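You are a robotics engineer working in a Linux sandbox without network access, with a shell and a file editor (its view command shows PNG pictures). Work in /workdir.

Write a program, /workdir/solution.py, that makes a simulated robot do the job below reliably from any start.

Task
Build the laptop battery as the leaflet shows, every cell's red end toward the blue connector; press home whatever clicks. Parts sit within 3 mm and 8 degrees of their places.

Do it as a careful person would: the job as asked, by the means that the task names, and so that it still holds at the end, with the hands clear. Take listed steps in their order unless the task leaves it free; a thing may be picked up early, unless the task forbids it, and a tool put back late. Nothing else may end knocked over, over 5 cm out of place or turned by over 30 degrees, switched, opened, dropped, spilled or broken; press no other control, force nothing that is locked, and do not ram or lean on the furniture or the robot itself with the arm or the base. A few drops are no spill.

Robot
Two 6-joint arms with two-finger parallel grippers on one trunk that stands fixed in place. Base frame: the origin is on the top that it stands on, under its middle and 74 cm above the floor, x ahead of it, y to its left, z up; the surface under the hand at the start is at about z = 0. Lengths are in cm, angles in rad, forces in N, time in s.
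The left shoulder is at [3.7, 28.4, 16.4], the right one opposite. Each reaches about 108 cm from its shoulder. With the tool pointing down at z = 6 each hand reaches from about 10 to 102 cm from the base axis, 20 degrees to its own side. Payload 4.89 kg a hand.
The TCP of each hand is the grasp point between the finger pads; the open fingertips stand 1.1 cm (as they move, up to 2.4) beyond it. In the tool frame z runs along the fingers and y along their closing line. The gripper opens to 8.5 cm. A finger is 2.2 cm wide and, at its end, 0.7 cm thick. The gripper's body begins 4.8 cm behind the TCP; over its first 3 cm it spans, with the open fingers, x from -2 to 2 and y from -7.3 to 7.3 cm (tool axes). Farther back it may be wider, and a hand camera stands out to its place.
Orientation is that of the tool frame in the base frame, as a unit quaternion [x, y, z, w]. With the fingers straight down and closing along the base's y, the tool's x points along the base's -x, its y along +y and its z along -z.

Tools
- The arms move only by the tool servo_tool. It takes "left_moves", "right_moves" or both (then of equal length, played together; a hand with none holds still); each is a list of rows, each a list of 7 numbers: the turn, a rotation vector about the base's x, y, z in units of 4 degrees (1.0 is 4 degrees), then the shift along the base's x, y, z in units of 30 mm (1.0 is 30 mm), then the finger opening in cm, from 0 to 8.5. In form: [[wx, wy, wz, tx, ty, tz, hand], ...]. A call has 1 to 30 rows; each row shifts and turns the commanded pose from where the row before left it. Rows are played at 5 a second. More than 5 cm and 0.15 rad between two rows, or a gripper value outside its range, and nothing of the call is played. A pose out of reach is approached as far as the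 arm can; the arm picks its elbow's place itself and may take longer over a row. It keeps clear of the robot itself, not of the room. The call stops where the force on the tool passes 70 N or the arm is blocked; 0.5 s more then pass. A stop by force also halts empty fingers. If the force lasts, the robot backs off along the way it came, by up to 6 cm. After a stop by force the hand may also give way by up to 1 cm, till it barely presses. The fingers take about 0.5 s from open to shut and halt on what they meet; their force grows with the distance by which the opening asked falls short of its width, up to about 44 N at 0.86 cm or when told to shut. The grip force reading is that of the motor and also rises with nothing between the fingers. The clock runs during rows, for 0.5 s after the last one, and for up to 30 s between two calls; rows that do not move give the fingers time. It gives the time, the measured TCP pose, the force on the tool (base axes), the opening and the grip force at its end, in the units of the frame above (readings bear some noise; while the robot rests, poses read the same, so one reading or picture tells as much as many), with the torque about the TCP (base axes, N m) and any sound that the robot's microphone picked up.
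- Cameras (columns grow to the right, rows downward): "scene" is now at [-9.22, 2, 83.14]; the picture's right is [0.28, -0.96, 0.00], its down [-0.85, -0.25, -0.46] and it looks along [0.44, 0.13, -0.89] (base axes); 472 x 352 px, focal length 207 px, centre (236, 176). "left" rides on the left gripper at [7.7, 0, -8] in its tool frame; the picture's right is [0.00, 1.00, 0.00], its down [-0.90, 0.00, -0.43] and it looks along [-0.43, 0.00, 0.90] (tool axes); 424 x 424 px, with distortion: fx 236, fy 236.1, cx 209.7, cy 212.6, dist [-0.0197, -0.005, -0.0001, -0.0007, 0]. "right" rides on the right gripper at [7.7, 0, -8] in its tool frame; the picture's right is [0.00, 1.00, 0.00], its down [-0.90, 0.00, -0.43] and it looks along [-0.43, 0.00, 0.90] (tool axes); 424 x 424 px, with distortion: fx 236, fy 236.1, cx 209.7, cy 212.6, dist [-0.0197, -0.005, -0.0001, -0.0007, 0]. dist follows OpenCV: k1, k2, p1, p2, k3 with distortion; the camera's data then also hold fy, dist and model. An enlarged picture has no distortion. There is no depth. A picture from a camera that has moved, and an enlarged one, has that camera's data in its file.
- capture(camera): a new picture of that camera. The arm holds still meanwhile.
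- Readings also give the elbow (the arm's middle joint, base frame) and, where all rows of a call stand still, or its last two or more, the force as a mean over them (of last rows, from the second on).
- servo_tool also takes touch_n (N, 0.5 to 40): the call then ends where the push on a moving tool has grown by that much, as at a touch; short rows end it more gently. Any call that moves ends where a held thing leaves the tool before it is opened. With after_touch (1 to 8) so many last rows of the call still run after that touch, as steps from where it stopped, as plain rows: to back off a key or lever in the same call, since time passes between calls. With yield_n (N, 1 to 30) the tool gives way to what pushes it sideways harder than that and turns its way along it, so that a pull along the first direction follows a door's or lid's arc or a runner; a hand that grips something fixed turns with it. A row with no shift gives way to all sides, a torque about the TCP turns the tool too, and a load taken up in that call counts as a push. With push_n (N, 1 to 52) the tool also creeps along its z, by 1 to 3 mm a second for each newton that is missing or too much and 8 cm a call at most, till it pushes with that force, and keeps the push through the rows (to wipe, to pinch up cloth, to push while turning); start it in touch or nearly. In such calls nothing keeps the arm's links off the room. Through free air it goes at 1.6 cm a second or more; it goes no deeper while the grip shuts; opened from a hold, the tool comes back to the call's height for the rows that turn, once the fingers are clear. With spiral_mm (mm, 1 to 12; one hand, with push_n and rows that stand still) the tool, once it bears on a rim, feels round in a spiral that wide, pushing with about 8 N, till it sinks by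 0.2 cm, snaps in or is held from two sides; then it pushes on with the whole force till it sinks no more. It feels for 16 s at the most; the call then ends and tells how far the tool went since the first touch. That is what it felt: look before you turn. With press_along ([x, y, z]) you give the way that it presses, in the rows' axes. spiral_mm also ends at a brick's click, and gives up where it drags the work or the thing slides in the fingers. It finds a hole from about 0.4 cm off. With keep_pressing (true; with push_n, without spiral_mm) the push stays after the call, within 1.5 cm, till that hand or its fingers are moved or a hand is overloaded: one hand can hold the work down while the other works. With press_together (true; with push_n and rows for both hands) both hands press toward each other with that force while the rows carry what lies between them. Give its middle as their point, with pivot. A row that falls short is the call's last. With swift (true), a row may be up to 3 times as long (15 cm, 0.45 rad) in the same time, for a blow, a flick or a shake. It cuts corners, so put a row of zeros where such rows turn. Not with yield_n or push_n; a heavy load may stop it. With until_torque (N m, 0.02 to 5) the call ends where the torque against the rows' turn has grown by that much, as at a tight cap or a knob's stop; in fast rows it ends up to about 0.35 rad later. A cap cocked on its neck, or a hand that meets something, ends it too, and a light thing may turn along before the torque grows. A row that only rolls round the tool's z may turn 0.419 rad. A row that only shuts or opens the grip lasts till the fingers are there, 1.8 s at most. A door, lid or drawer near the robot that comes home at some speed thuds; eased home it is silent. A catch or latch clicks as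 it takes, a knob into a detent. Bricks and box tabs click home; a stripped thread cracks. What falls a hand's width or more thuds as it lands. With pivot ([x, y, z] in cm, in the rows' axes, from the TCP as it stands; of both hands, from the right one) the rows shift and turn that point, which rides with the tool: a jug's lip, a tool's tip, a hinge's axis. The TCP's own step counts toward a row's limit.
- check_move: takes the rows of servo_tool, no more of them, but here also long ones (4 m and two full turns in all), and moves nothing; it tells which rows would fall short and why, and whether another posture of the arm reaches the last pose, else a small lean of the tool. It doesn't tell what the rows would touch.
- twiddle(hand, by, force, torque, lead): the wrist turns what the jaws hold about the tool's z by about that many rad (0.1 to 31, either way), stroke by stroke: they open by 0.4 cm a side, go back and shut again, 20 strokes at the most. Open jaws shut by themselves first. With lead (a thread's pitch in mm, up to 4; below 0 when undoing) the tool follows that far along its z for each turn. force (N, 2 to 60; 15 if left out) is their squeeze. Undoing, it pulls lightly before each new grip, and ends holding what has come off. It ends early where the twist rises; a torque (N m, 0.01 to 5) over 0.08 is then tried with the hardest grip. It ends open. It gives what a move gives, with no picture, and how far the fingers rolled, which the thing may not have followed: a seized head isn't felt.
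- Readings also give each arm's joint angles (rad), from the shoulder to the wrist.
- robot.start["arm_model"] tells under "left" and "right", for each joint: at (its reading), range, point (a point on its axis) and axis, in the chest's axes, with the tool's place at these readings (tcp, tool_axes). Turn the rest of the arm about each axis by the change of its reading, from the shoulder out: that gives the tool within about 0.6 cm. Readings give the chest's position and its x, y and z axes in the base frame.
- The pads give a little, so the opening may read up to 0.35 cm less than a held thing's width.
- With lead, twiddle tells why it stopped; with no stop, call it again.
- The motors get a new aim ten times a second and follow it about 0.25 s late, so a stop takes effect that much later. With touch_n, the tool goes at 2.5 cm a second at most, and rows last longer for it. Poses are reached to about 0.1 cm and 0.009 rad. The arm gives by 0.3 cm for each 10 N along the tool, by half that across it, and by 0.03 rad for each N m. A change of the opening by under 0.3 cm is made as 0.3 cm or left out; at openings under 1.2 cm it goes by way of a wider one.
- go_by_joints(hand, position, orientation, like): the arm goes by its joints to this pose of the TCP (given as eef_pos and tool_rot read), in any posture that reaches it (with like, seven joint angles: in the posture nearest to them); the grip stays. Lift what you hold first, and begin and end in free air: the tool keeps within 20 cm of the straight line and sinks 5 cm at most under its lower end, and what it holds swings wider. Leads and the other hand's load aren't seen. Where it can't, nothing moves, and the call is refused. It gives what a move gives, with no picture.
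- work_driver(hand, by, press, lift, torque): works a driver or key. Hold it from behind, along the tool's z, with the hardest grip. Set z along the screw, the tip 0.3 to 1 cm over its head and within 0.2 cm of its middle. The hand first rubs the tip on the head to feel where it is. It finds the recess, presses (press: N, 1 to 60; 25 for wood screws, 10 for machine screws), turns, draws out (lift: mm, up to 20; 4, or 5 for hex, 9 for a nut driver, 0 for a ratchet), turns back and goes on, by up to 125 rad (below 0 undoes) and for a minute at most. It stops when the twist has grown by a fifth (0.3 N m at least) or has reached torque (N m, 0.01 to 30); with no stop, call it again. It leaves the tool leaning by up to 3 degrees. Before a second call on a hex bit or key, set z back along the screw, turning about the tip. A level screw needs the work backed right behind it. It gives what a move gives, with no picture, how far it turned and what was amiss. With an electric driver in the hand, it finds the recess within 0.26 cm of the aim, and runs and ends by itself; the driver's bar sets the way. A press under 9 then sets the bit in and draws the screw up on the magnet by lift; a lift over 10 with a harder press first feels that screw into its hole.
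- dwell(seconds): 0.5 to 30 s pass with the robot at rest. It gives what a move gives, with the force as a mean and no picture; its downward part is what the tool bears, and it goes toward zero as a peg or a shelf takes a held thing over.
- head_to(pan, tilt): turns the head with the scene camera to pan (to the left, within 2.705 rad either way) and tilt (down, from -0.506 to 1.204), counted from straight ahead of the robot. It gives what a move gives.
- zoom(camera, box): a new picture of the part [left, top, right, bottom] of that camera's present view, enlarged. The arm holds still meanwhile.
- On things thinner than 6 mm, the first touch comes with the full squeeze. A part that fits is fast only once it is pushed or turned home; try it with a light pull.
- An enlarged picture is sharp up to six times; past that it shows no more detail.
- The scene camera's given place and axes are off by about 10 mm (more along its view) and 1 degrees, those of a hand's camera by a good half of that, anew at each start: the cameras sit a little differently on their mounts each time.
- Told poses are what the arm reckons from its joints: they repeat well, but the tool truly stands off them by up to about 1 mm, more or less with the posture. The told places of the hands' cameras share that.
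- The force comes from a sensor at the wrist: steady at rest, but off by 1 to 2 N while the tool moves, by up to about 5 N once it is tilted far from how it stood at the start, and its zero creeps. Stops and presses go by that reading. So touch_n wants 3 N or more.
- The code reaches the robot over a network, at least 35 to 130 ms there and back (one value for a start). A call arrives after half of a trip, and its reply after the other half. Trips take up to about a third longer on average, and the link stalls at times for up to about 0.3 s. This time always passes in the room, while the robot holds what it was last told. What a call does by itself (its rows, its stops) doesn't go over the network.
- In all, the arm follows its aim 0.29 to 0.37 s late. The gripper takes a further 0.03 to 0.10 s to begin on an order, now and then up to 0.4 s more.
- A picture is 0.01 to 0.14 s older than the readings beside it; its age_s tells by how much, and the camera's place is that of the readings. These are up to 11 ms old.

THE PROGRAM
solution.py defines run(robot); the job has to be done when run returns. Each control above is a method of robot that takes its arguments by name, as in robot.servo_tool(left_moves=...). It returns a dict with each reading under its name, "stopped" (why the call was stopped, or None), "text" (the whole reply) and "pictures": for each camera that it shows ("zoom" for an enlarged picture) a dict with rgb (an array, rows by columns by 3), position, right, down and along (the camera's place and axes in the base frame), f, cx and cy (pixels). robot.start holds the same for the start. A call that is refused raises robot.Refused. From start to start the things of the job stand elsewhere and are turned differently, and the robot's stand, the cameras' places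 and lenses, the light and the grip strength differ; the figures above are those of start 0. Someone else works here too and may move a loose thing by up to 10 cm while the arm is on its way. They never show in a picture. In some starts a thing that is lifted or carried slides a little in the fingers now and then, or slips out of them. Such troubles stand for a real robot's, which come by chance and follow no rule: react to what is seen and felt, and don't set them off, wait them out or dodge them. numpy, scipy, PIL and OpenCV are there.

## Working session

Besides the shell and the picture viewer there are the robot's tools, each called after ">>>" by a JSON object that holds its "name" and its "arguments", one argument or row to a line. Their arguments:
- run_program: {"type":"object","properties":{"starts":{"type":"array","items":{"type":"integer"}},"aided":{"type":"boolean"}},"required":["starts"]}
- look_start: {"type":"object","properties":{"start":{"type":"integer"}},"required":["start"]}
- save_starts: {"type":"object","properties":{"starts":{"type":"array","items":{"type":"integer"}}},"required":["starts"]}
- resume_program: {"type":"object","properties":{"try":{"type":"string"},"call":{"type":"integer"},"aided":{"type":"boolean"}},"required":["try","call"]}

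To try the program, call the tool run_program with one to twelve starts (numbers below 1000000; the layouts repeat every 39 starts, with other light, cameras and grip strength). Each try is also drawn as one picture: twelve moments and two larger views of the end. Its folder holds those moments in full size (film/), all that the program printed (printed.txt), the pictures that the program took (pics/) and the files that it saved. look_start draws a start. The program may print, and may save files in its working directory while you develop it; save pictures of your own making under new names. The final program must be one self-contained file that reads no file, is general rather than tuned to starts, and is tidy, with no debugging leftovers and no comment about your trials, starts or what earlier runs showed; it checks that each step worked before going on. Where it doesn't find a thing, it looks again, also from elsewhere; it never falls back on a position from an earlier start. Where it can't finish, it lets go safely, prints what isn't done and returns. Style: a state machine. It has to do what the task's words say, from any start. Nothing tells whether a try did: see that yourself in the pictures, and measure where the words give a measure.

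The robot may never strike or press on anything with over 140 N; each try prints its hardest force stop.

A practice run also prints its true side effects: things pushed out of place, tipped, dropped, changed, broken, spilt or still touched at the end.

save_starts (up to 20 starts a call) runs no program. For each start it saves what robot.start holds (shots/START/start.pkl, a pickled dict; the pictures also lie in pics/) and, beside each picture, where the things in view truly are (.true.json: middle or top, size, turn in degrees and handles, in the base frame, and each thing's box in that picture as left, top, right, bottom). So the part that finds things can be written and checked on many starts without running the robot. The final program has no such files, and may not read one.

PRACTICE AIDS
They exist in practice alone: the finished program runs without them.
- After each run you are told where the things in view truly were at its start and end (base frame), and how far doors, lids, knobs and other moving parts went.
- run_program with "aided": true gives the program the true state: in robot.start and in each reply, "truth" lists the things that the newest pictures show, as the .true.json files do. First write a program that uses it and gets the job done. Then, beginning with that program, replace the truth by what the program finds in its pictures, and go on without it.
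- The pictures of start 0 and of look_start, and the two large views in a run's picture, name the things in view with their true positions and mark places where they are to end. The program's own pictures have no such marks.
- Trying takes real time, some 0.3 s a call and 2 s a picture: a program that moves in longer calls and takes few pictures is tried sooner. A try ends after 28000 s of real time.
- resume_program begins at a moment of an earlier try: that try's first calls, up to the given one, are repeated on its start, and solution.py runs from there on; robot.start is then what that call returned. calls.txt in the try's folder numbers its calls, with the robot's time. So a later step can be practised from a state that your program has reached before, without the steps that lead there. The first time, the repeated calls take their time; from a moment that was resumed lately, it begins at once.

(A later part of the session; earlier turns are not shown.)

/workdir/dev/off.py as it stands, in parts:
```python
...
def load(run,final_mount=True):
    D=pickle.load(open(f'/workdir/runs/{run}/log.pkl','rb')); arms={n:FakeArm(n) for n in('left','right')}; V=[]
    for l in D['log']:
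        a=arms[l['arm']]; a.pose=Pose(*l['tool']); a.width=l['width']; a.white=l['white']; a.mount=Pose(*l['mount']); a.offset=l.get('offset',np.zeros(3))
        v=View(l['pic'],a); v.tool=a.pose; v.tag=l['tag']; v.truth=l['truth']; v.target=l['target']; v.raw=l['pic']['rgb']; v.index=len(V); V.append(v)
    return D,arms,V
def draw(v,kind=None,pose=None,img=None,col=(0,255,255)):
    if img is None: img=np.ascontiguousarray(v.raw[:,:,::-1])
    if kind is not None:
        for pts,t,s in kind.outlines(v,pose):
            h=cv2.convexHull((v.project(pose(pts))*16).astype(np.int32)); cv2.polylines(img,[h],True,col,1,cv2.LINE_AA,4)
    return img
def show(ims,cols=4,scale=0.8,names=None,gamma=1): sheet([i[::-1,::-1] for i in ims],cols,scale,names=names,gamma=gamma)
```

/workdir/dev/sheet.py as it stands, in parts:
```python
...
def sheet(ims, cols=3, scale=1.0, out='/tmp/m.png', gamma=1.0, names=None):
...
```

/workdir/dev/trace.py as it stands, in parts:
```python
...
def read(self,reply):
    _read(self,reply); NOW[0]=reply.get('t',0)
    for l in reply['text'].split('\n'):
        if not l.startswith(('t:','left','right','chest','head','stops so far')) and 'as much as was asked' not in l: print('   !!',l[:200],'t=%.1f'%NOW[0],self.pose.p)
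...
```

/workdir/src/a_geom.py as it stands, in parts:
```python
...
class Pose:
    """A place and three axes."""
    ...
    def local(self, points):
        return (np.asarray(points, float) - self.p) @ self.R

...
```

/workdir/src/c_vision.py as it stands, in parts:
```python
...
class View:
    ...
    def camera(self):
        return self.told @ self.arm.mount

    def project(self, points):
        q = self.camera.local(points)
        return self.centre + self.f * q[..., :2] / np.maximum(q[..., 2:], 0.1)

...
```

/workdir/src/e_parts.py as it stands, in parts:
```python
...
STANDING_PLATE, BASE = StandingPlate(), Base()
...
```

```bash
cd /workdir && for s in 0 5 12 17; do echo == $s; grep -v "^\[\|^   " runs/019_start$s/trace.txt | cut -c1-170 | uniq -c | head -50; done
```

```text
== 0
      1 insert: the part slipped out of the fingers
      1 The contact plate is not home.
      1 The contact plate is not where it was expected.
      5 search: no free way for the left arm
      1 The contact plate at (2.5, -0.2) cm from the shell's middle could not be put in.
      1 SKIPPED contact plate at (2.5, -0.2) cm from the shell's middle
      7 examine: no free way for the left arm
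      1 The contact plate at (9.5, -0.2) cm from the shell's middle could not be put in.
      1 SKIPPED contact plate at (9.5, -0.2) cm from the shell's middle
      4 inspect: no free way for the left arm
      7 examine: no free way for the left arm
      1 The cell at (-7.7, 0.8) cm from the shell's middle could not be put in.
      1 SKIPPED cell at (-7.7, 0.8) cm from the shell's middle
      7 examine: no free way for the left arm
      1 The cell at (-0.9, 0.8) cm from the shell's middle could not be put in.
      1 SKIPPED cell at (-0.9, 0.8) cm from the shell's middle
      7 examine: no free way for the left arm
      1 The cell at (6.0, 0.8) cm from the shell's middle could not be put in.
      1 SKIPPED cell at (6.0, 0.8) cm from the shell's middle
      7 examine: no free way for the left arm
      1 The cell at (-7.7, -1.4) cm from the shell's middle could not be put in.
      1 SKIPPED cell at (-7.7, -1.4) cm from the shell's middle
      7 examine: no free way for the left arm
      1 The cell at (-0.9, -1.4) cm from the shell's middle could not be put in.
      1 SKIPPED cell at (-0.9, -1.4) cm from the shell's middle
      7 examine: no free way for the left arm
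      1 The cell at (6.0, -1.4) cm from the shell's middle could not be put in.
      1 SKIPPED cell at (6.0, -1.4) cm from the shell's middle
      1 inspect: no free way for the left arm
      7 examine: no free way for the left arm
      1 The thermal fuse at (10.9, -1.6) cm from the shell's middle could not be put in.
      1 SKIPPED thermal fuse at (10.9, -1.6) cm from the shell's middle
      7 examine: no free way for the left arm
      1 The connector at (10.8, 0.6) cm from the shell's middle could not be put in.
      1 SKIPPED connector at (10.8, 0.6) cm from the shell's middle
      2 inspect: no free way for the left arm
      5 examine: no free way for the left arm
      4 leave: no free way for the left arm
      1 Not done: protection board at (-0.9, 2.3) cm from the shell's middle; cell clamp at (-5.7, -0.2) cm from the shell's middle; cell clamp at (1.2, -0.2) cm from the shell's
== 5
      1 pick: the connector seems to have moved
      1 The connector is not where it was expected.
      1 press: the right arm fell short
      1 pick: the fingers met something on the way to the connector
      1 press: the right arm was stopped: stopped in row 2 (right hand): the force on the tool passed its limit at 83 N (the readings are from after the stop); the commanded pose
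      2 press: the right arm fell short
      1 The battery is built.
== 12
      7 The cell is not home.
      1 The cell at (6.0, 0.8) cm from the shell's middle could not be put in.
      1 SKIPPED cell at (6.0, 0.8) cm from the shell's middle
      7 The cell is not home.
      1 The cell at (6.0, -1.4) cm from the shell's middle could not be put in.
      1 SKIPPED cell at (6.0, -1.4) cm from the shell's middle
      2 press: the right arm was stopped: stopped in row 2 (right hand): the force on the tool passed its limit at 79 N (the readings are from after the stop); the commanded pose
      1 press: the right arm was stopped: stopped in row 2 (right hand): the force on the tool passed its limit at 82 N (the readings are from after the stop); the commanded pose
      1 press: the right arm was stopped: stopped in row 2 (right hand): the force on the tool passed its limit at 79 N (the readings are from after the stop); the commanded pose
      1 press: the right arm was stopped: stopped in row 2 (right hand): the force on the tool passed its limit at 82 N (the readings are from after the stop); the commanded pose
      1 press: the right arm was stopped: stopped in row 2 (right hand): the force on the tool passed its limit at 81 N (the readings are from after the stop); the commanded pose
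      1 press: the right arm was stopped: stopped in row 2 (right hand): the force on the tool passed its limit at 83 N (the readings are from after the stop); the commanded pose
      1 The thermal fuse at (10.9, -1.6) cm from the shell's middle could not be put in.
      1 SKIPPED thermal fuse at (10.9, -1.6) cm from the shell's middle
      1 insert: the connector does not go in
      1 The connector is not home.
      1 insert: the connector does not go in
      1 The connector is not home.
      2 insert: the connector does not go in
      1 The connector at (10.8, 0.6) cm from the shell's middle could not be put in.
      1 SKIPPED connector at (10.8, 0.6) cm from the shell's middle
      2 press: the right arm fell short
      1 straighten: the fingers missed the contact plate
      1 inspect: the shell is not where it was
      7 examine: the shell is not where it was
      1 The upper shell at (0.0, 0.0) cm from the shell's middle could not be put in.
      1 SKIPPED upper shell at (0.0, 0.0) cm from the shell's middle
      1 The battery is built.
== 17
      7 search: no free way for the left arm
      1 The contact plate at (-11.3, -0.2) cm from the shell's middle could not be put in.
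      1 SKIPPED contact plate at (-11.3, -0.2) cm from the shell's middle
      7 examine: no free way for the left arm
      1 The contact plate at (-4.3, -0.2) cm from the shell's middle could not be put in.
      1 SKIPPED contact plate at (-4.3, -0.2) cm from the shell's middle
      7 examine: no free way for the left arm
      1 The contact plate at (2.5, -0.2) cm from the shell's middle could not be put in.
      1 SKIPPED contact plate at (2.5, -0.2) cm from the shell's middle
      7 examine: no free way for the left arm
      1 The contact plate at (9.5, -0.2) cm from the shell's middle could not be put in.
      1 SKIPPED contact plate at (9.5, -0.2) cm from the shell's middle
      4 inspect: no free way for the left arm
      1 pick: the thermal fuse seems to have moved
      1 The thermal fuse is not where it was expected.
      1 set_aside: the part slipped out of the fingers
      1 The cell clamp is not where it was expected.
      2 press: the right arm fell short
      1 The battery is built.
```

```bash
cd /workdir && sed -n 111,150p runs/019_start0/trace.txt | cut -c1-210; echo; sed -n 1,45p runs/019_start17/trace.txt | cut -c1-250
```

```text
   take_in v80 {'plate': 1, 'clamp': -1}
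   take_in v81 {'plate': 1, 'clamp': -1}
   take_in v82 {'plate': 1, 'clamp': -1}
   take_in v83 {'plate': 1, 'clamp': -1}
   take_in v84 {'plate': 1, 'clamp': -1}
search: no free way for the left arm
[recover] t=478 call=372 
[search] t=478 call=372 contact plate [ 2.54 -0.25]
search: no free way for the left arm
[recover] t=478 call=372 
[search] t=478 call=372 contact plate [ 2.54 -0.25]
search: no free way for the left arm
[recover] t=478 call=372 
[search] t=478 call=372 contact plate [ 2.54 -0.25]
search: no free way for the left arm
[recover] t=478 call=372 
[search] t=478 call=372 contact plate [ 2.54 -0.25]
search: no free way for the left arm
[recover] t=478 call=372 
The contact plate at (2.5, -0.2) cm from the shell's middle could not be put in.
SKIPPED contact plate at (2.5, -0.2) cm from the shell's middle
[examine] t=478 call=372 contact plate [ 9.54 -0.25]
examine: no free way for the left arm
[recover] t=478 call=372 
[examine] t=478 call=372 contact plate [ 9.54 -0.25]
examine: no free way for the left arm
[recover] t=478 call=372 
[examine] t=478 call=372 contact plate [ 9.54 -0.25]
examine: no free way for the left arm
[recover] t=478 call=372 
[examine] t=478 call=372 contact plate [ 9.54 -0.25]
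examine: no free way for the left arm
[recover] t=478 call=372 
[examine] t=478 call=372 contact plate [ 9.54 -0.25]
examine: no free way for the left arm
[recover] t=478 call=372 
[examine] t=478 call=372 contact plate [ 9.54 -0.25]
examine: no free way for the left arm
[recover] t=478 call=372 
[examine] t=478 call=372 contact plate [ 9.54 -0.25]

[survey] t=0 call=0 
[calibrate] t=6 call=5 
   mount left [6, 6, 6, 6, 6, 6, 6] rms 0.016 [29.79  5.51  1.04] y-90.10
   mount right [6, 6, 6, 6, 6, 6, 6] rms 0.010 [29.9   5.42  0.95] y-89.98
[take_stock] t=52 call=52 
   take_in v20 {'plate': 1, 'cell': 6, ' fuse': 1, 'ector': 1, 'board': 1, 'shell': 1}
   take_in v21 {'plate': 1, 'cell': 6}
   take_in v22 {'plate': 1, 'cell': 6}
   take_in v23 {'plate': 1, 'cell': 2}
   take_in v24 {'plate': 1}
   leaflet [47.3   2.    0.04] 43.0 clutter [array([ 31.18, -47.25,   2.04])] offset [-0.1   0.09  0.09]
   plate [ 23.3 -23.4   1.8] 89; plate [ 23.3 -19.6   1.8] 90; plate [ 23.3 -15.8   1.8] 90; clamp [ 31.6 -17.7   2. ] -99; clamp [ 31.6 -12.5   2. ] -81; clamp [ 31.6 -22.9   2. ] -86; shell [39.4  5.6  2.1] -89;  fuse [ 49.8 -23.4   0.4] 1; ector [
[search] t=61 call=65 contact plate [-11.32  -0.25]
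   take_in v25 {'plate': 1}
   take_in v26 {'plate': 1}
   take_in v27 {'plate': 1}
   take_in v28 {'plate': 1, 'clamp': -1}
   take_in v29 {'plate': 1, 'clamp': -1}
   take_in v30 {'plate': 1, 'clamp': -1}
   take_in v31 {'plate': 1, 'clamp': -1}
   take_in v32 {'plate': 1, 'clamp': -1}
   take_in v33 {'plate': 1, 'clamp': -1}
search: no free way for the left arm
[recover] t=95 call=97 
[search] t=95 call=97 contact plate [-11.32  -0.25]
search: no free way for the left arm
[recover] t=95 call=97 
[search] t=95 call=97 contact plate [-11.32  -0.25]
search: no free way for the left arm
[recover] t=95 call=97 
[search] t=95 call=97 contact plate [-11.32  -0.25]
search: no free way for the left arm
[recover] t=95 call=97 
[search] t=95 call=97 contact plate [-11.32  -0.25]
search: no free way for the left arm
[recover] t=95 call=97 
[search] t=95 call=97 contact plate [-11.32  -0.25]
search: no free way for the left arm
[recover] t=95 call=97 
[search] t=95 call=97 contact plate [-11.32  -0.25]
search: no free way for the left arm
[recover] t=95 call=97 
The contact plate at (-11.3, -0.2) cm from the shell's middle could not be put in.
SKIPPED contact plate at (-11.3, -0.2) cm from the shell's middle
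[examine] t=95 call=97 contact plate [-4.32 -0.25]
```

```bash
cd /workdir && grep -n "^\[examine\].*fuse" runs/019_start5/trace.txt | head -2; awk '/^\[examine\].*thermal fuse/{f=1} f' runs/019_start5/trace.txt | cut -c1-200 | head -190
```

```text
192:[examine] t=638 call=492 thermal fuse [10.86 -1.59]
200:[examine] t=677 call=518 thermal fuse [10.86 -1.59]
[examine] t=638 call=492 thermal fuse [10.86 -1.59]
   recognise rmal fuse v[100, 101, 102] #191 sup 0.91 [ 47.42 -20.23   1.43] y179.3 t90.0 R2[-0. -1. -0.] T[47.5, -20.2, 1.4] y-1 t90
   plan right roll cost 3.0 open 2.10 roll -79 z[ 0.01  0.57 -0.82] 0.8s
[pick] t=649 call=504 
   #192 rmal fuse v[103] sup 0.99 [ 47.43 -20.24   1.43] y179.2 t90.0 d[ 0.02 -0.02  0.  ] w[-0.   0.  -0.1] T[47.5, -20.2, 1.4] y-1 t90
   take w 1.20 (1.20) F [0.2 0.1 0.9]
[set_aside] t=663 call=511 
   feel (4,) touch left [ 0.06 -0.02  0.42] F [ 0.9  1.5 -0.6] w 1.2 
[examine] t=677 call=518 thermal fuse [10.86 -1.59]
   recognise rmal fuse v[104, 105, 106] #205 sup 0.89 [ 45.19 -18.54   1.79] y89.6 t0.0 R2[-0. -0.  1.] T[45.3, -18.5, 1.7] y90 t0
   plan right fit cost 0.3 open 1.60 roll 76 z[ 0. -0. -1.] 0.9s
[pick] t=685 call=528 
   #206 rmal fuse v[107] sup 0.96 [ 45.17 -18.53   1.79] y89.1 t0.0 d[-0.03  0.01 -0.  ] w[ 0.  -0.  -0.5] T[45.3, -18.5, 1.7] y90 t0
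   take w 0.71 (0.70) F [-1.  -0.4  0. ]
[insert] t=697 call=535 
   #207 rmal fuse v[108] sup 0.97 [33.11 -0.62  4.6 ] y90.6 t0.2 d[0.03 0.   0.02] w[-0.   0.1  0. ] T[33.2, -0.6, 4.5] y91 t1
   #208 rmal fuse v[108] sup 0.99 [33.11 -0.59  4.56] y90.6 t0.5 d[0.   0.   0.06] w[-0.   0.5  0. ] T[33.2, -0.6, 4.5] y91 t1
   HOLD rmal fuse truth-expected (tool axes) [ 0.02 -0.1   0.1 ] tilt 1; taken [ 0.01 -0.02 -0.02]
   feel (10,) touch left [ 0.02 -0.02  0.65] F [-1.7  0.7  0.9] w 0.69  in shell [0.02 0.03 0.15]
[press] t=715 call=547 
   feel (5,) touch left [0.02 0.06 0.82] F [-0.2 -0.5  0.7] w 0.0 
   !! heard: snap t=724.7 [33.2  -0.36  5.49]
   push snaps 1 F [-2.7 -2.3 20.6] dz -0.19
   feel (5,) touch left [-0.02 -0.06  0.72] F [0.1 0.3 1.4] w 0.0 
   heights [0.02] snapped True
[check] t=734 call=562 
[examine] t=734 call=562 connector [10.85  0.6 ]
   #209 wer shell v[109, 110] sup 0.52 [34.65 10.41  1.09] y-90.6 t0.0 d[ 0.05 -0.    0.  ] w[-0.   0.  -1.2] T[34.8, 10.4, 2.2] y-90 t0
   recognise connector v[111, 112, 113] #219 sup 0.87 [47.04 -9.22  1.68] y26.5 t90.0 R2[-1. -0.  0.] T[47.1, -9.2, 1.6] y-17 t90
   plan right roll cost 3.0 open 3.30 roll 37 z[-0.11 -0.56 -0.82] 1.0s
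[pick] t=751 call=580 
   #220 connector v[114] sup 0.00 [47.04 -9.22  1.68] y26.5 t90.0 d[0. 0. 0.] w[0. 0. 0.] T[42.4, -16.2, 1.6] y-120 t90
pick: the connector seems to have moved
[recover] t=754 call=582 
   feel (20,) free left [-0.01 -0.    0.01] F [-1.8 -0.2 -0.3] w 3.96 
[examine] t=758 call=584 connector [10.85  0.6 ]
   recognise connector v[115, 116, 117] #222 sup 0.00 [47.04 -9.22  1.69] y116.5 t90.0 R2[-1.  0.  0.] T[42.4, -16.2, 1.6] y-120 t90
The connector is not where it was expected.
[search] t=766 call=593 connector [10.85  0.6 ]
   take_in v118 {}
[examine] t=772 call=598 connector [10.85  0.6 ]
   recognise connector v[119, 120, 121] #232 sup 0.84 [ 42.3 -16.2   1.7] y43.0 t90.0 R2[-1. -0.  0.] T[42.4, -16.2, 1.6] y-120 t90
   plan right roll cost 3.0 open 3.30 roll 33 z[-0.21 -0.53 -0.82] 0.9s
[pick] t=779 call=608 
   #233 connector v[122] sup 0.97 [ 42.29 -16.18   1.7 ] y58.7 t90.0 d[-0.01  0.02  0.  ] w[ 0.  -0.  -0.1] T[42.4, -16.2, 1.6] y-120 t90
   take w 2.39 (2.40) F [-2.3 -0.3  0.4]
[set_aside] t=791 call=615 
   feel (4,) touch left [ 0.   -0.01  0.47] F [ 1.1  1.  -1.3] w 2.39 
[examine] t=805 call=622 connector [10.85  0.6 ]
   recognise connector v[123, 124, 125] #246 sup 0.83 [ 45.13 -18.52   2.21] y-179.3 t0.0 R2[ 0. -0.  1.] T[45.2, -18.5, 2.1] y-180 t0
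   plan right fit cost 0.3 open 3.30 roll -13 z[-0.  0. -1.] 0.8s
[pick] t=813 call=632 
   #247 connector v[126] sup 0.97 [ 45.11 -18.53   2.21] y-179.7 t0.0 d[-0.03 -0.   -0.  ] w[-0.   0.  -0.4] T[45.2, -18.5, 2.1] y-180 t0
   take w 2.39 (2.40) F [-0.6 -0.8 -0.2]
[insert] t=825 call=639 
   #248 connector v[127] sup 0.90 [35.18 -0.54  4.78] y-90.8 t0.3 d[0.04 0.   0.03] w[-0.   0.3  0. ] T[35.2, -0.6, 4.7] y-91 t0
   #249 connector v[127] sup 0.91 [35.19 -0.51  4.72] y-90.9 t1.1 d[-0.   -0.    0.08] w[-0.   1.1  0. ] T[35.2, -0.6, 4.7] y-91 t0
   HOLD connector truth-expected (tool axes) [ 0.11 -0.04  0.1 ] tilt 0; taken [ 0.01 -0.03 -0.01]
   feel (10,) touch left [ 0.06 -0.09  1.01] F [-0.5  0.1  0.6] w 2.39  in shell [0.09 0.07 0.51]
   feel (10,) touch left [-0.04  0.05  1.13] F [-0.5 -0.4  0.6] w 2.39  in shell [-0.06 -0.17  0.63]
   feel (10,) touch left [0.02 0.01 0.98] F [0.4 0.  0.8] w 2.39  in shell [0.01 0.14 0.47]
   feel (10,) touch left [ 0.02 -0.03  1.01] F [-0.7 -0.4  1.3] w 2.39  in shell [-0.1   0.01  0.51]
   feel (10,) touch left [-0.08  0.02  1.04] F [-0.6 -0.9  1.2] w 2.39  in shell [ 0.11 -0.07  0.54]
   feel (10,) touch left [0.06 0.01 1.03] F [-0.5 -1.1  1.1] w 2.39  in shell [-0.12 -0.08  0.53]
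   feel (10,) touch left [-0.01  0.02  1.02] F [-0.4 -0.5  0.9] w 2.39  in shell [-0.13  0.12  0.52]
   feel (10,) touch left [-0.   -0.01  1.13] F [-0.9 -0.9  1.2] w 2.39  in shell [ 0.14 -0.13  0.63]
   feel (10,) touch left [-0.03 -0.03  1.03] F [-1.1 -0.5  0.9] w 2.39  in shell [0.16 0.11 0.52]
   feel (10,) touch left [ 0.01 -0.03  1.02] F [-1.2  0.2  1.5] w 2.39  in shell [ 0.01 -0.    0.52]
   feel (10,) touch left [-0.    0.07  1.03] F [-0.8 -0.6  1. ] w 2.39  in shell [-0.07 -0.01  0.53]
   feel (10,) touch left [ 0.04 -0.05  1.1 ] F [-1.1  0.3  0.8] w 2.39  in shell [ 0.04 -0.21  0.6 ]
   feel (10,) touch left [-0.04  0.08  0.62] F [0.1 0.  1.4] w 2.39  in shell [-0.08  0.21  0.12]
[press] t=904 call=684 
   feel (5,) touch left [ 0.03 -0.02  0.84] F [-1.4 -0.6  0.7] w 0.0 
   !! heard: snap t=914.1 [35.23 -0.42  6.05]
   push snaps 1 F [-5.3 -3.9 27.4] dz -0.15
press: the right arm fell short
[recover] t=922 call=700 
   feel (20,) touch left [-0.03 -0.03 -2.42] F [-1.1 -1.   1.2] w 0.6 
[examine] t=926 call=702 connector [10.85  0.6 ]
   #250 wer shell v[128, 129] sup 0.49 [34.68 10.35  1.09] y-90.7 t0.0 d[ 0.03 -0.07  0.  ] w[-0.  -0.  -0.1] T[34.8, 10.5, 2.2] y-90 t0
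   recognise connector v[130, 131, 132] #257 sup 0.61 [35.46 -0.36  2.59] y-90.1 t88.1 R2[0.03 1.   0.03] T[35.5, -0.3, 2.5] y-91 t0
   plan right move cost 10.6 open 2.70 roll 51 z[-0.03  0.   -1.  ] 4.2s
[pick] t=940 call=718 
   #258 connector v[133] sup 0.36 [35.46 -0.23  2.59] y-91.0 t88.1 d[-0.    0.13  0.  ] w[-0.  -0.  -0.9] T[35.5, -0.3, 2.5] y-91 t0
   feel (5,) touch left [0.09 0.01 0.31] F [-1.1 -0.2  0.3] w 2.69 
   take w 2.69 (2.20) F [-1.1 -0.2  0.3]
pick: the fingers met something on the way to the connector
[recover] t=948 call=722 
   feel (20,) free left [0.01 0.01 0.06] F [-0.8 -0.6 -0.7] w 3.29 
[examine] t=952 call=724 connector [10.85  0.6 ]
   recognise connector v[134, 135, 136] #265 sup 0.66 [35.37 -0.32  2.67] y-90.6 t0.5 R2[-0.01 -0.    1.  ] T[35.4, -0.4, 2.5] y-91 t0
[press] t=962 call=733 
   feel (5,) touch left [ 0.06 -0.01  0.73] F [-0.9 -0.1  0.9] w 0.0 
   heights [0.03] snapped True
[check] t=973 call=740 
[inspect] t=973 call=740 
   #266 wer shell v[137, 138] sup 0.57 [34.68 10.33  1.09] y-90.7 t0.0 d[-0.   -0.02  0.  ] w[-0. -0.  0.] T[34.8, 10.5, 2.2] y-90 t0
   standing act plate v[139] #275 sup 0.78 [34.5  14.83  2.21] y-90.4 t1.7 R2[-0.03 -0.    1.  ] T[34.6, 14.8, 2.1] y-91 t0
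[inspect] t=985 call=752 
   standing act plate v[140] #284 sup 0.79 [34.44  7.93  2.22] y-90.3 t0.6 R2[ 0.01 -0.    1.  ] T[34.5, 7.9, 2.1] y-90 t0
[examine] t=986 call=755 protection board [-0.89  2.31]
   recognise ion board v[141, 142] #286 sup 0.63 [26.78 10.52  2.03] y90.1 t0.0 R2[ 0. -0.  1.] T[26.8, 10.5, 2.0] y-90 t0
   plan right fit cost 0.0 open 1.30 roll 35 z[ 0.  0. -1.] 0.9s
[pick] t=990 call=762 
   #287 ion board v[143] sup 0.92 [26.8  10.52  2.03] y90.0 t0.0 d[ 0.02  0.   -0.  ] w[-0.   0.  -0.1] T[26.8, 10.5, 2.0] y-90 t0
   take w 0.32 (0.30) F [-0.7  0.2 -0.1]
[insert] t=1003 call=769 
   #288 ion board v[144] sup 0.62 [36.95 11.23  4.96] y89.5 t0.2 d[-0.   -0.04 -0.01] w[-0.2 -0.1 -0.1] T[37.0, 11.2, 4.9] y-91 t0
   #289 ion board v[144] sup 0.68 [36.95 11.23  5.27] y89.4 t2.6 d[ 0.   -0.03 -0.32] w[-0.2  2.7 -0. ] T[37.0, 11.2, 4.9] y-91 t0
   HOLD ion board truth-expected (tool axes) [ 0.04 -0.02  0.09] tilt 0; taken [0.   0.07 0.03]
   feel (4,) touch left [0.01 0.1  0.38] F [-0.2  0.2  0.8] w 0.32  in shell [-0.11  0.02  0.68]
[press] t=1016 call=778 
   feel (5,) touch left [ 0.03 -0.01  0.64] F [-0.8  0.2  0.6] w 0.0 
   feel (5,) touch left [-0.01 -0.02  0.65] F [-0.6  0.6  0.8] w 0.0 
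   heights [-0.06 -0.05] snapped False
[check] t=1032 call=788 
   #290 wer shell v[145, 146] sup 0.79 [34.78 10.33  1.09] y-90.0 t0.0 d[ 0.1 -0.   0. ] w[-0.   0.   0.8] T[34.8, 10.5, 2.2] y-90 t0
   #291 ion board v[147] sup 0.77 [37.13 11.45  2.24] y90.1 t0.5 d[ 0.24 -0.05  0.  ] w[ 0.5 -0.   0.1] T[37.2, 11.4, 2.2] y-90 t0
[examine] t=1040 call=797 cell clamp [-5.71 -0.25]
   recognise ell clamp v[148, 149] #303 sup 0.91 [36.45 -7.5   2.07] y97.8 t0.0 R2[0. 0. 1.] T[36.5, -7.5, 2.0] y-82 t0
   plan right fit cost 0.0 open 2.70 roll -23 z[-0.  0. -1.] 1.1s
[pick] t=1044 call=804 
   #304 ell clamp v[150] sup 0.91 [36.4  -7.51  2.06] y98.0 t0.0 d[-0.05 -0.01 -0.  ] w[-0.   0.   0.2] T[36.5, -7.5, 2.0] y-82 t0
   take w 1.61 (1.60) F [-0.2 -0.4  0.2]
[insert] t=1055 call=811 
   #305 ell clamp v[151] sup 0.70 [34.61 16.11  5.16] y89.9 t0.4 d[-0.   -0.01  0.  ] w[ 0.   0.4 -0. ] T[34.6, 16.1, 5.0] y-90 t1
   #306 ell clamp v[151] sup 0.71 [34.6  16.11  5.11] y89.9 t2.5 d[ 0.   -0.01  0.05] w[-0.   2.5 -0. ] T[34.6, 16.1, 5.0] y-90 t1
   HOLD ell clamp truth-expected (tool axes) [-0.04  0.04  0.13] tilt 1; taken [-0.04  0.06 -0.03]
   feel (8,) touch left [0.06 0.12 0.77] F [-0.5 -0.5  0.6] w 1.61  in shell [-0.12  0.06  0.35]
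   feel (8,) touch left [-0.01 -0.01  0.77] F [-0.3  0.7  0.5] w 1.61  in shell [ 0.01 -0.13  0.35]
   feel (8,) touch left [-0.05  0.    0.78] F [-0.5 -0.4  0.9] w 1.61  in shell [0.   0.07 0.36]
   feel (8,) touch left [ 0.07 -0.03  0.78] F [-0.6  0.1  0.6] w 1.61  in shell [-0.1   0.06  0.36]
   feel (8,) touch left [-0.02 -0.01  0.78] F [-0.6  0.1  1.8] w 1.61  in shell [ 0.13 -0.02  0.36]
   feel (8,) touch left [-0.02  0.01  0.76] F [-0.6 -0.6  1. ] w 1.61  in shell [-0.13 -0.14  0.34]
   feel (8,) touch left [-0.01  0.03  0.75] F [-0.7  0.4  0.7] w 1.61  in shell [-0.15  0.11  0.33]
   feel (8,) touch left [ 0.03 -0.1   0.76] F [-0.5 -0.1  1.1] w 1.61  in shell [ 0.22 -0.09  0.34]
   feel (8,) touch left [0.02 0.07 0.77] F [-0.8  0.   0.9] w 1.61  in shell [0.05 0.13 0.35]
   feel (8,) touch left [-0.05 -0.01  0.76] F [-0.9 -0.2  0.8] w 1.61  in shell [ 0.01 -0.05  0.34]
   feel (8,) touch left [0.02 0.   0.75] F [-0.7 -0.6  0.6] w 1.61  in shell [-0.01  0.02  0.33]
   feel (8,) touch left [-0.01 -0.01  0.76] F [-0.7 -0.3  0.5] w 1.61  in shell [ 0.   -0.25  0.34]
   feel (8,) touch left [0.01 0.04 0.77] F [-0.8 -0.1  0.8] w 1.61  in shell [-0.05  0.25  0.35]
   feel (8,) touch left [ 0.01 -0.02  0.78] F [-0.9 -0.1  0.6] w 1.61  in shell [ 0.03 -0.12  0.36]
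   feel (8,) touch left [0.01 0.   0.78] F [-0.5 -0.1  1.1] w 1.61  in shell [ 0.   -0.12  0.36]
   feel (8,) touch left [0.01 0.03 0.77] F [-0.9 -0.1  1.6] w 1.61  in shell [-0.05  0.14  0.35]
   feel (8,) touch left [-0.05 -0.05  0.75] F [-1.2 -0.2  0.6] w 1.61  in shell [0.05 0.06 0.33]
   feel (8,) touch left [-0.02  0.01  0.78] F [-0.9 -0.1  1.1] w 1.61  in shell [-0.12 -0.03  0.36]
   feel (8,) touch left [-0.01  0.    0.78] F [ 0.  -0.2  0.4] w 1.61  in shell [-0.13 -0.02  0.36]
   feel (8,) touch left [-0.   -0.03  0.77] F [-0.6 -0.5  1. ] w 1.61  in shell [0.14 0.01 0.35]
   feel (8,) touch left [ 0.02 -0.02  0.76] F [-0.6 -0.3  0.8] w 1.61  in shell [0.15 0.03 0.34]
   feel (8,) touch left [-0.    0.01  0.77] F [-0.5  0.   0.5] w 1.61  in shell [-0.26 -0.01  0.35]
   feel (8,) touch left [0.03 0.02 0.76] F [-1.3 -0.3  0.8] w 1.61  in shell [0.23 0.02 0.34]
   #307 wer shell v[152, 153] sup 0.65 [34.86 10.43  1.09] y-90.1 t0.0 d[ 0.07  0.1  -0.  ] w[ 0.  -0.  -0.1] T[34.9, 10.6, 2.2] y-90 t0
   #308 ell clamp v[154] sup 0.65 [34.56 16.11  5.25] y90.4 t0.7 d[-0.02 -0.02 -0.01] w[ 0.   0.7 -0.1] T[34.6, 16.1, 5.2] y-90 t1
   #309 ell clamp v[154] sup 0.69 [34.55 16.11  5.22] y90.5 t3.3 d[-0.   -0.02  0.02] w[ 0.   3.3 -0.1] T[34.6, 16.1, 5.2] y-90 t1
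   HOLD ell clamp truth-expected (tool axes) [-0.06 -0.06  0.05] tilt 1; taken [-0.   -0.03  0.01]
   feel (8,) touch left [-0.03 -0.01  0.75] F [-0.2  0.2  0.5] w 1.61  in shell [ 0.01 -0.03  0.33]
   feel (8,) touch left [-0.01  0.05  0.74] F [-0.9 -0.3  0.6] w 1.61  in shell [-0.05 -0.13  0.32]
   feel (8,) touch left [ 0.01 -0.06  0.74] F [-1.3  0.2  0.6] w 1.61  in shell [0.06 0.13 0.32]
   feel (8,) touch left [0.02 0.03 0.76] F [-0.5 -0.3  0.6] w 1.61  in shell [-0.14  0.03  0.34]
   feel (8,) touch left [-0.08  0.05  0.73] F [-0.5 -0.2  0.3] w 1.61  in shell [ 0.08 -0.07  0.31]
   feel (8,) touch left [ 0.07 -0.06  0.74] F [-0.5  0.  -0.1] w 1.61  in shell [-0.07 -0.04  0.32]
   feel (8,) touch left [-0.01  0.05  0.76] F [-0.6  0.2  0.9] w 1.61  in shell [-0.16  0.12  0.34]
   feel (8,) touch left [-0.02 -0.02  0.71] F [-0.6  0.3  0.4] w 1.61  in shell [ 0.13 -0.15  0.29]
   feel (8,) touch left [0.03 0.01 0.74] F [-0.7  0.   0.1] w 1.61  in shell [0.1  0.14 0.32]
   feel (8,) touch left [-0.03 -0.07  0.75] F [-0.8 -0.1  1.1] w 1.61  in shell [ 0.08 -0.02  0.33]
   feel (8,) touch left [0.02 0.08 0.75] F [-1.1 -0.1  0.8] w 1.61  in shell [-0.07  0.03  0.33]
   feel (8,) touch left [-0.02 -0.01  0.73] F [-0.8  0.1  0.3] w 1.61  in shell [ 0.   -0.27  0.31]
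   feel (8,) touch left [0.03 0.01 0.75] F [-0.8 -0.1  0.3] w 1.61  in shell [-0.    0.28  0.33]
   feel (8,) touch left [-0.04 -0.02  0.73] F [-0.5  0.   0.7] w 1.61  in shell [ 0.01 -0.17  0.31]
   feel (8,) touch left [ 0.   -0.04  0.73] F [-0.6 -0.3  1. ] w 1.61  in shell [ 0.04 -0.1   0.31]
   feel (8,) touch left [ 0.07 -0.01  0.74] F [-0.8  0.   0.6] w 1.61  in shell [0.02 0.18 0.32]
   feel (8,) touch left [-0.02  0.06  0.74] F [-0.2 -0.1  0.4] w 1.61  in shell [-0.06  0.1   0.32]
   feel (8,) touch left [-0.02  0.04  0.55] F [-0.8 -0.4  1.6] w 1.61  in shell [-0.16 -0.01  0.13]
[press] t=1278 call=950 
   feel (5,) touch left [ 0.03 -0.05  0.77] F [-0.4 -0.6  0.6] w 0.0 
   !! heard: snap t=1287.1 [34.65 16.08  5.81]
   push snaps 1 F [-1.5 -5.5 17.9] dz -0.15
   feel (5,) touch left [0.   0.03 0.65] F [-0.4 -0.9  1.1] w 0.0 
   heights [-0.05] snapped True
[check] t=1299 call=967 
[examine] t=1299 call=967 cell clamp [ 1.16 -0.25]
   #310 wer shell v[155, 156] sup 0.66 [34.82 10.56  1.09] y-90.0 t0.0 d[-0.04  0.13  0.  ] w[-0.   0.   0.1] T[34.9, 10.6, 2.2] y-90 t0
   recognise ell clamp v[157, 158] #322 sup 0.91 [ 36.41 -12.68   2.07] y-99.9 t0.0 R2[-0. -0.  1.] T[36.5, -12.7, 2.0] y-100 t0
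   plan right fit cost 0.0 open 2.70 roll -35 z[-0.  0. -1.] 1.0s
[pick] t=1306 call=980 
   #323 ell clamp v[159] sup 0.92 [ 36.44 -12.68   2.06] y-100.0 t0.0 d[ 0.03  0.   -0.  ] w[ 0.   0.  -0.2] T[36.5, -12.7, 2.0] y-100 t0
   take w 1.61 (1.60) F [-0.8 -0.7  0.1]
[insert] t=1317 call=987 
   #324 ell clamp v[160] sup 0.68 [34.53  9.39  5.18] y-90.1 t0.6 d[-0.01 -0.02 -0.  ] w[ 0.   0.4 -0. ] T[34.6, 9.4, 5.1] y-90 t2
   #325 ell clamp v[160] sup 0.70 [34.53  9.39  5.14] y-90.1 t2.7 d[-0.   -0.01  0.04] w[ 0.   2.7 -0.1] T[34.6, 9.4, 5.1] y-90 t2
```

```bash
cd /workdir && awk '/t=1317 call=987/{f=1} f' runs/019_start5/trace.txt | cut -c1-200 | tail -n +4 | grep -v "^   #.*ell clamp" | head -130
```

```text
   HOLD ell clamp truth-expected (tool axes) [-0.06 -0.04  0.07] tilt 2; taken [ 0.02 -0.04 -0.01]
   feel (8,) touch left [-0.05 -0.    0.75] F [-0.6  0.1  0.5] w 1.61  in shell [ 0.02 -0.05  0.33]
   feel (8,) touch left [-0.    0.1   0.75] F [-1.1 -0.3  0.5] w 1.61  in shell [-0.1  -0.12  0.33]
   feel (8,) touch left [ 0.04 -0.07  0.75] F [-0.6  0.3  0.1] w 1.61  in shell [0.07 0.16 0.33]
   feel (8,) touch left [0.01 0.03 0.56] F [-0.9 -0.2  0.6] w 1.61  in shell [-0.15  0.01  0.14]
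[press] t=1347 call=1005 
   feel (5,) touch left [-0.02 -0.    0.81] F [-1.  -0.3  0.7] w 0.0 
   !! heard: snap t=1359.2 [34.55  9.38  5.81]
   push snaps 1 F [ -6.8 -10.8  38.2] dz -0.19
   !! stopped in row 2 (right hand): the force on the tool passed its limit at 83 N (the readings are from after the stop); the commanded pose is now the measured one t=1367.4 [34.58  9.4   5.86]
press: the right arm was stopped: stopped in row 2 (right hand): the force on the tool passed its limit at 83 N (the readings are from after the stop); the commanded pose is now the measured one
[recover] t=1367 call=1023 
   feel (20,) free left [-0.02 -0.01 -0.08] F [-0.6 -0.2 -1.5] w 0.6 
[examine] t=1372 call=1025 cell clamp [ 1.16 -0.25]
   #326 wer shell v[161, 162] sup 0.62 [34.87 10.58  1.09] y-90.1 t0.0 d[0.05 0.02 0.  ] w[ 0.  -0.  -0.1] T[34.9, 10.6, 2.2] y-90 t0
   recognise ell clamp v[163, 164] #333 sup 0.96 [34.62  9.55  3.35] y90.5 t1.9 R2[0.03 0.02 1.  ] T[34.7, 9.5, 3.2] y-90 t0
[press] t=1380 call=1037 
   feel (5,) touch left [ 0.01 -0.04  0.69] F [-1.  -0.2 -0.1] w 0.0 
   heights [-0.01] snapped True
[check] t=1388 call=1042 
[examine] t=1388 call=1042 cell clamp [ 8.02 -0.25]
   #334 wer shell v[165, 166] sup 0.74 [34.89 10.81  1.09] y-90.2 t0.0 d[0.02 0.23 0.  ] w[-0.  -0.  -0.1] T[34.9, 10.6, 2.2] y-90 t0
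   recognise ell clamp v[167, 168] #346 sup 0.93 [ 36.44 -17.85   2.07] y93.9 t0.0 R2[0. 0. 1.] T[36.5, -17.9, 2.0] y-86 t0
   plan right fit cost 0.0 open 2.70 roll -14 z[-0.  0. -1.] 0.8s
[pick] t=1399 call=1057 
   take w 1.61 (1.60) F [-0.8 -0.4 -0.1]
[insert] t=1410 call=1064 
   HOLD ell clamp truth-expected (tool axes) [-0.11 -0.04  0.11] tilt 2; taken [-0.02  0.04  0.  ]
   feel (8,) touch left [-0.07  0.09  0.74] F [-1.2 -0.2  0.6] w 1.61  in shell [-0.09 -0.06  0.32]
   feel (8,) touch left [-0.   -0.03  0.53] F [-1.  -0.9  1.1] w 1.61  in shell [ 0.03 -0.13  0.11]
[press] t=1428 call=1076 
   feel (5,) touch left [ 0.05 -0.    0.79] F [-0.7 -0.7  1. ] w 0.0 
   !! heard: snap t=1438.8 [34.72  2.79  5.79]
   push snaps 1 F [-3.4 -7.1 28.3] dz -0.18
press: the right arm fell short
[recover] t=1447 call=1092 
   feel (20,) touch left [-0.01 -0.03 -2.41] F [-1.2 -1.6  0.9] w 0.6 
[examine] t=1451 call=1094 cell clamp [ 8.02 -0.25]
   #350 wer shell v[171, 172] sup 0.73 [34.82 10.79  1.09] y-90.3 t0.0 d[-0.08 -0.02  0.  ] w[-0.  -0.  -0.1] T[34.8, 10.6, 2.2] y-90 t0
   recognise ell clamp v[173, 174] #357 sup 0.96 [34.53  2.69  3.3 ] y90.1 t2.2 R2[0.03 0.03 1.  ] T[34.6, 2.7, 3.2] y-90 t0
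[press] t=1459 call=1106 
   feel (5,) touch left [0.07 0.02 0.66] F [-0.6  0.3  0. ] w 0.0 
   heights [-0.04] snapped True
[check] t=1467 call=1111 
[inspect] t=1467 call=1111 
   #358 wer shell v[175, 176] sup 0.73 [34.82 10.81  1.09] y-90.3 t0.0 d[-0.    0.02  0.  ] w[-0. -0. -0.] T[34.8, 10.6, 2.2] y-90 t0
   standing act plate v[177] #367 sup 0.74 [34.6  21.85  2.18] y-90.9 t0.6 R2[-0.01  0.    1.  ] T[34.6, 21.8, 2.1] y-91 t0
[inspect] t=1474 call=1120 
   standing act plate v[178] #376 sup 0.80 [34.48  1.28  2.16] y-91.5 t2.2 R2[0.04 0.   1.  ] T[34.5, 1.3, 2.1] y-91 t0
[examine] t=1476 call=1123 upper shell [0. 0.]
   recognise per shell v[179, 180] #378 sup 0.80 [44.48 10.6   1.94] y-90.1 t0.0 R2[ 0. -0.  1.] 
   plan right fit cost 0.0 open 7.00 roll 47 z[-0. -0. -1.] 0.7s
[pick] t=1481 call=1130 
   #379 per shell v[181] sup 0.81 [44.51 10.77  1.94] y-90.0 t0.0 d[ 0.03  0.17 -0.  ] w[-0.  0.  0.] T[44.5, 10.5, 1.8] y-90 t0
   take w 5.59 (5.60) F [-1.  -0.4 -1.1]
[insert] t=1496 call=1139 
   #380 per shell v[182] sup 0.80 [34.86 10.71  5.92] y-90.0 t0.4 d[-0.   -0.    0.04] w[-0.  -0.3  0. ] T[34.9, 10.7, 5.9] y-90 t0
   #381 per shell v[182] sup 0.81 [34.86 10.72  5.9 ] y-90.0 t0.4 d[-0.01 -0.01  0.06] w[-0.  -0.4  0. ] T[34.9, 10.7, 5.9] y-90 t0
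   HOLD per shell truth-expected (tool axes) [ 0.06 -0.07  0.08] tilt 0; taken [ 0.04 -0.02  0.02]
   feel (8,) touch left [ 0.04 -0.07  0.98] F [-0.5 -0.4  1.6] w 5.59  in shell [0.09 0.04 0.56]
   feel (8,) touch left [0.07 0.12 1.44] F [-1.3  0.1  0.2] w 5.59  in shell [-0.15  0.01  1.02]
   feel (8,) touch left [-0.04 -0.09  0.57] F [-2.  -1.4  0.3] w 5.59  in shell [0.08 0.03 0.15]
[press] t=1523 call=1154 
   feel (5,) touch left [-0.06  0.03  0.77] F [-0.5 -0.1  1.1] w 0.0 
   !! heard: snap t=1536.8 [34.84 10.84  6.05]
   push snaps 1 F [-5.6 -6.3 26.9] dz -0.18
press: the right arm fell short
[recover] t=1545 call=1172 
   feel (20,) touch left [-0.02 -0.04 -2.41] F [ 0.  -0.3  1.9] w 0.6 
[examine] t=1549 call=1174 upper shell [0. 0.]
   recognise per shell v[183, 184] #384 sup 0.62 [34.85 10.73  2.93] y-90.3 t0.5 R2[0.01 0.   1.  ] T[34.9, 10.6, 2.8] y-90 t0
[press] t=1557 call=1182 
   feel (5,) touch left [ 0.03 -0.05  0.72] F [-0.8 -1.   0.6] w 0.0 
   feel (5,) touch left [0.01 0.04 0.7 ] F [-0.8 -1.1  0.8] w 0.0 
   feel (5,) touch left [0.07 0.03 0.69] F [-0.7 -0.4  0.6] w 0.0 
   heights [ 0.02  0.   -0.01] snapped True
[check] t=1585 call=1199 
[leave] t=1585 call=1199 
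The battery is built.
   FINAL 0 contact plate [0.12 0.05 0.  ] -1.0 0
   FINAL 1 contact plate [-0.08  0.05  0.  ] -1.0 0
   FINAL 2 contact plate [-0.04 -0.05  0.  ] -1.0 1
   FINAL 3 contact plate [-0.25 -0.05  0.  ] -1.0 0
   FINAL 4 cell [-0.05  0.05  0.  ] 0.0 23
   FINAL 5 cell [-0.11 -0.05  0.  ] 0.0 0
   FINAL 6 cell [-0.08  0.05  0.  ] 0.0 0
   FINAL 7 cell [-0.16  0.05  0.  ] 0.0 0
   FINAL 8 cell [-0.12  0.05  0.  ] 0.0 0
   FINAL 9 cell [-0.17  0.05  0.  ] 0.0 0
   FINAL 10 thermal fuse [-0.06 -0.01  0.  ] 0.0 0
   FINAL 11 connector [-0.05 -0.01  0.  ] -1.0 0
   FINAL 12 protection board [-0.01  0.1   0.05] 0.0 0
   FINAL 13 cell clamp [-0.09  0.05 -0.03] 2.0 0
   FINAL 14 cell clamp [-0.06  0.05 -0.03] 0.0 0
   FINAL 15 cell clamp [-0.12  0.05 -0.03] 0.0 0
   FINAL 16 upper shell [ 0.    0.   -0.05] 0.0 0
```

```bash
cd /workdir && cat dev/sheet.py && cat > /tmp/t3.py <<'EOF'
exec(open('/workdir/dev/off.py').read())
run=sys.argv[1]; D,arms,V=load(run); ims=[]
KINDS={k.name:k for k in (*LOOSE_KINDS,BASE)}
for i in map(int,sys.argv[2:]):
    f=D['fits'][i]
    for j in f['views']:
        ims.append(draw(V[j],KINDS[f['kind']],Pose(*f['pose'])))
show(ims,cols=3,scale=1.0,gamma=0.6)
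EOF
python3 /tmp/t3.py 019_start5 209 266 334
```

```text
import sys,cv2,glob,numpy as np
def sheet(ims, cols=3, scale=1.0, out='/tmp/m.png', gamma=1.0, names=None):
    ims=[cv2.resize(i,None,fx=scale,fy=scale,interpolation=cv2.INTER_CUBIC if scale>1 else cv2.INTER_AREA) for i in ims]
    H=max(i.shape[0] for i in ims); W=max(i.shape[1] for i in ims)
    rows=(len(ims)+cols-1)//cols
    m=np.zeros((rows*H,cols*W,3),np.uint8)
    for k,i in enumerate(ims):
        if gamma!=1: i=(255*(i/255.)**gamma).astype(np.uint8)
        i=np.ascontiguousarray(i)
        if names: cv2.putText(i,str(names[k]),(3,14),0,0.5,(0,255,255),1)
        m[k//cols*H:k//cols*H+i.shape[0],k%cols*W:k%cols*W+i.shape[1]]=i
    cv2.imwrite(out,m)
if __name__=='__main__':
    import argparse
    a=argparse.ArgumentParser(); a.add_argument('f',nargs='+'); a.add_argument('-c',type=int,default=3); a.add_argument('-s',type=float,default=1); a.add_argument('-g',type=float,default=1); a.add_argument('-o',default='/tmp/m.png'); a.add_argument('-r',action='store_true')
    a=a.parse_args()
    ims=[cv2.imread(f) for f in a.f]
    if a.r: ims=[i[::-1,::-1] for i in ims]
    sheet(ims,a.c,a.s,a.o,a.g,[f.split('/')[-1][:-4] for f in a.f])
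```

View /tmp/m.png

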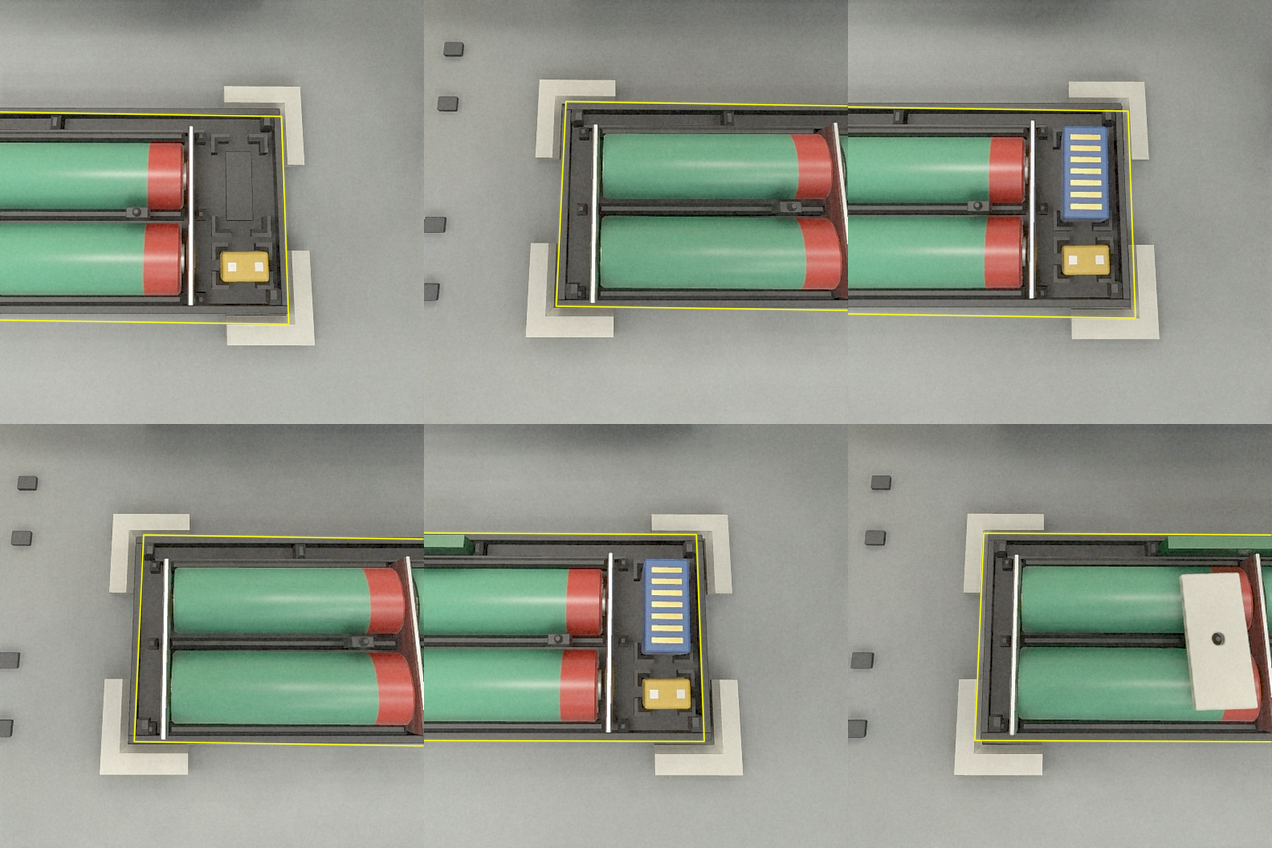

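```bash
cd /workdir && cat > /tmp/t4.py <<'EOF'
exec(open('/workdir/dev/off.py').read())
ims=[]
for spec in sys.argv[1:]:
    run,i=spec.split(':'); D,arms,V=load(run); f=D['fits'][int(i)]
    S=Pose(*f['pose'])
    for j in f['views']:
        v=V[j]; e=np.sign(S.local(v.target)[0])
        us,vs=np.meshgrid(e*10.5+np.arange(-3.5,3.5,0.0165),-np.arange(-3.7,3.7,0.0165))
        px=v.project(S(np.dstack([us,vs,0*us+1.0]))).astype(np.float32)
        im=cv2.remap(np.ascontiguousarray(v.raw[:,:,::-1]),px[...,0],px[...,1],cv2.INTER_CUBIC)
        ims.append(im); print(spec,j,S.local(v.camera.p))
sheet(ims,3,1.0,gamma=0.55)
EOF
python3 /tmp/t4.py 019_start5:209 019_start5:334 019_start0:12
```

```text
019_start5:209 109 [ 9.45 -0.93 20.17]
019_start5:209 110 [-10.5   -1.32  20.12]
019_start5:334 165 [ 9.77 -1.01 20.16]
019_start5:334 166 [-10.3   -1.06  20.1 ]
019_start0:12 25 [ 9.27 -0.44 19.83]
019_start0:12 26 [-10.73  -0.7   19.78]
```

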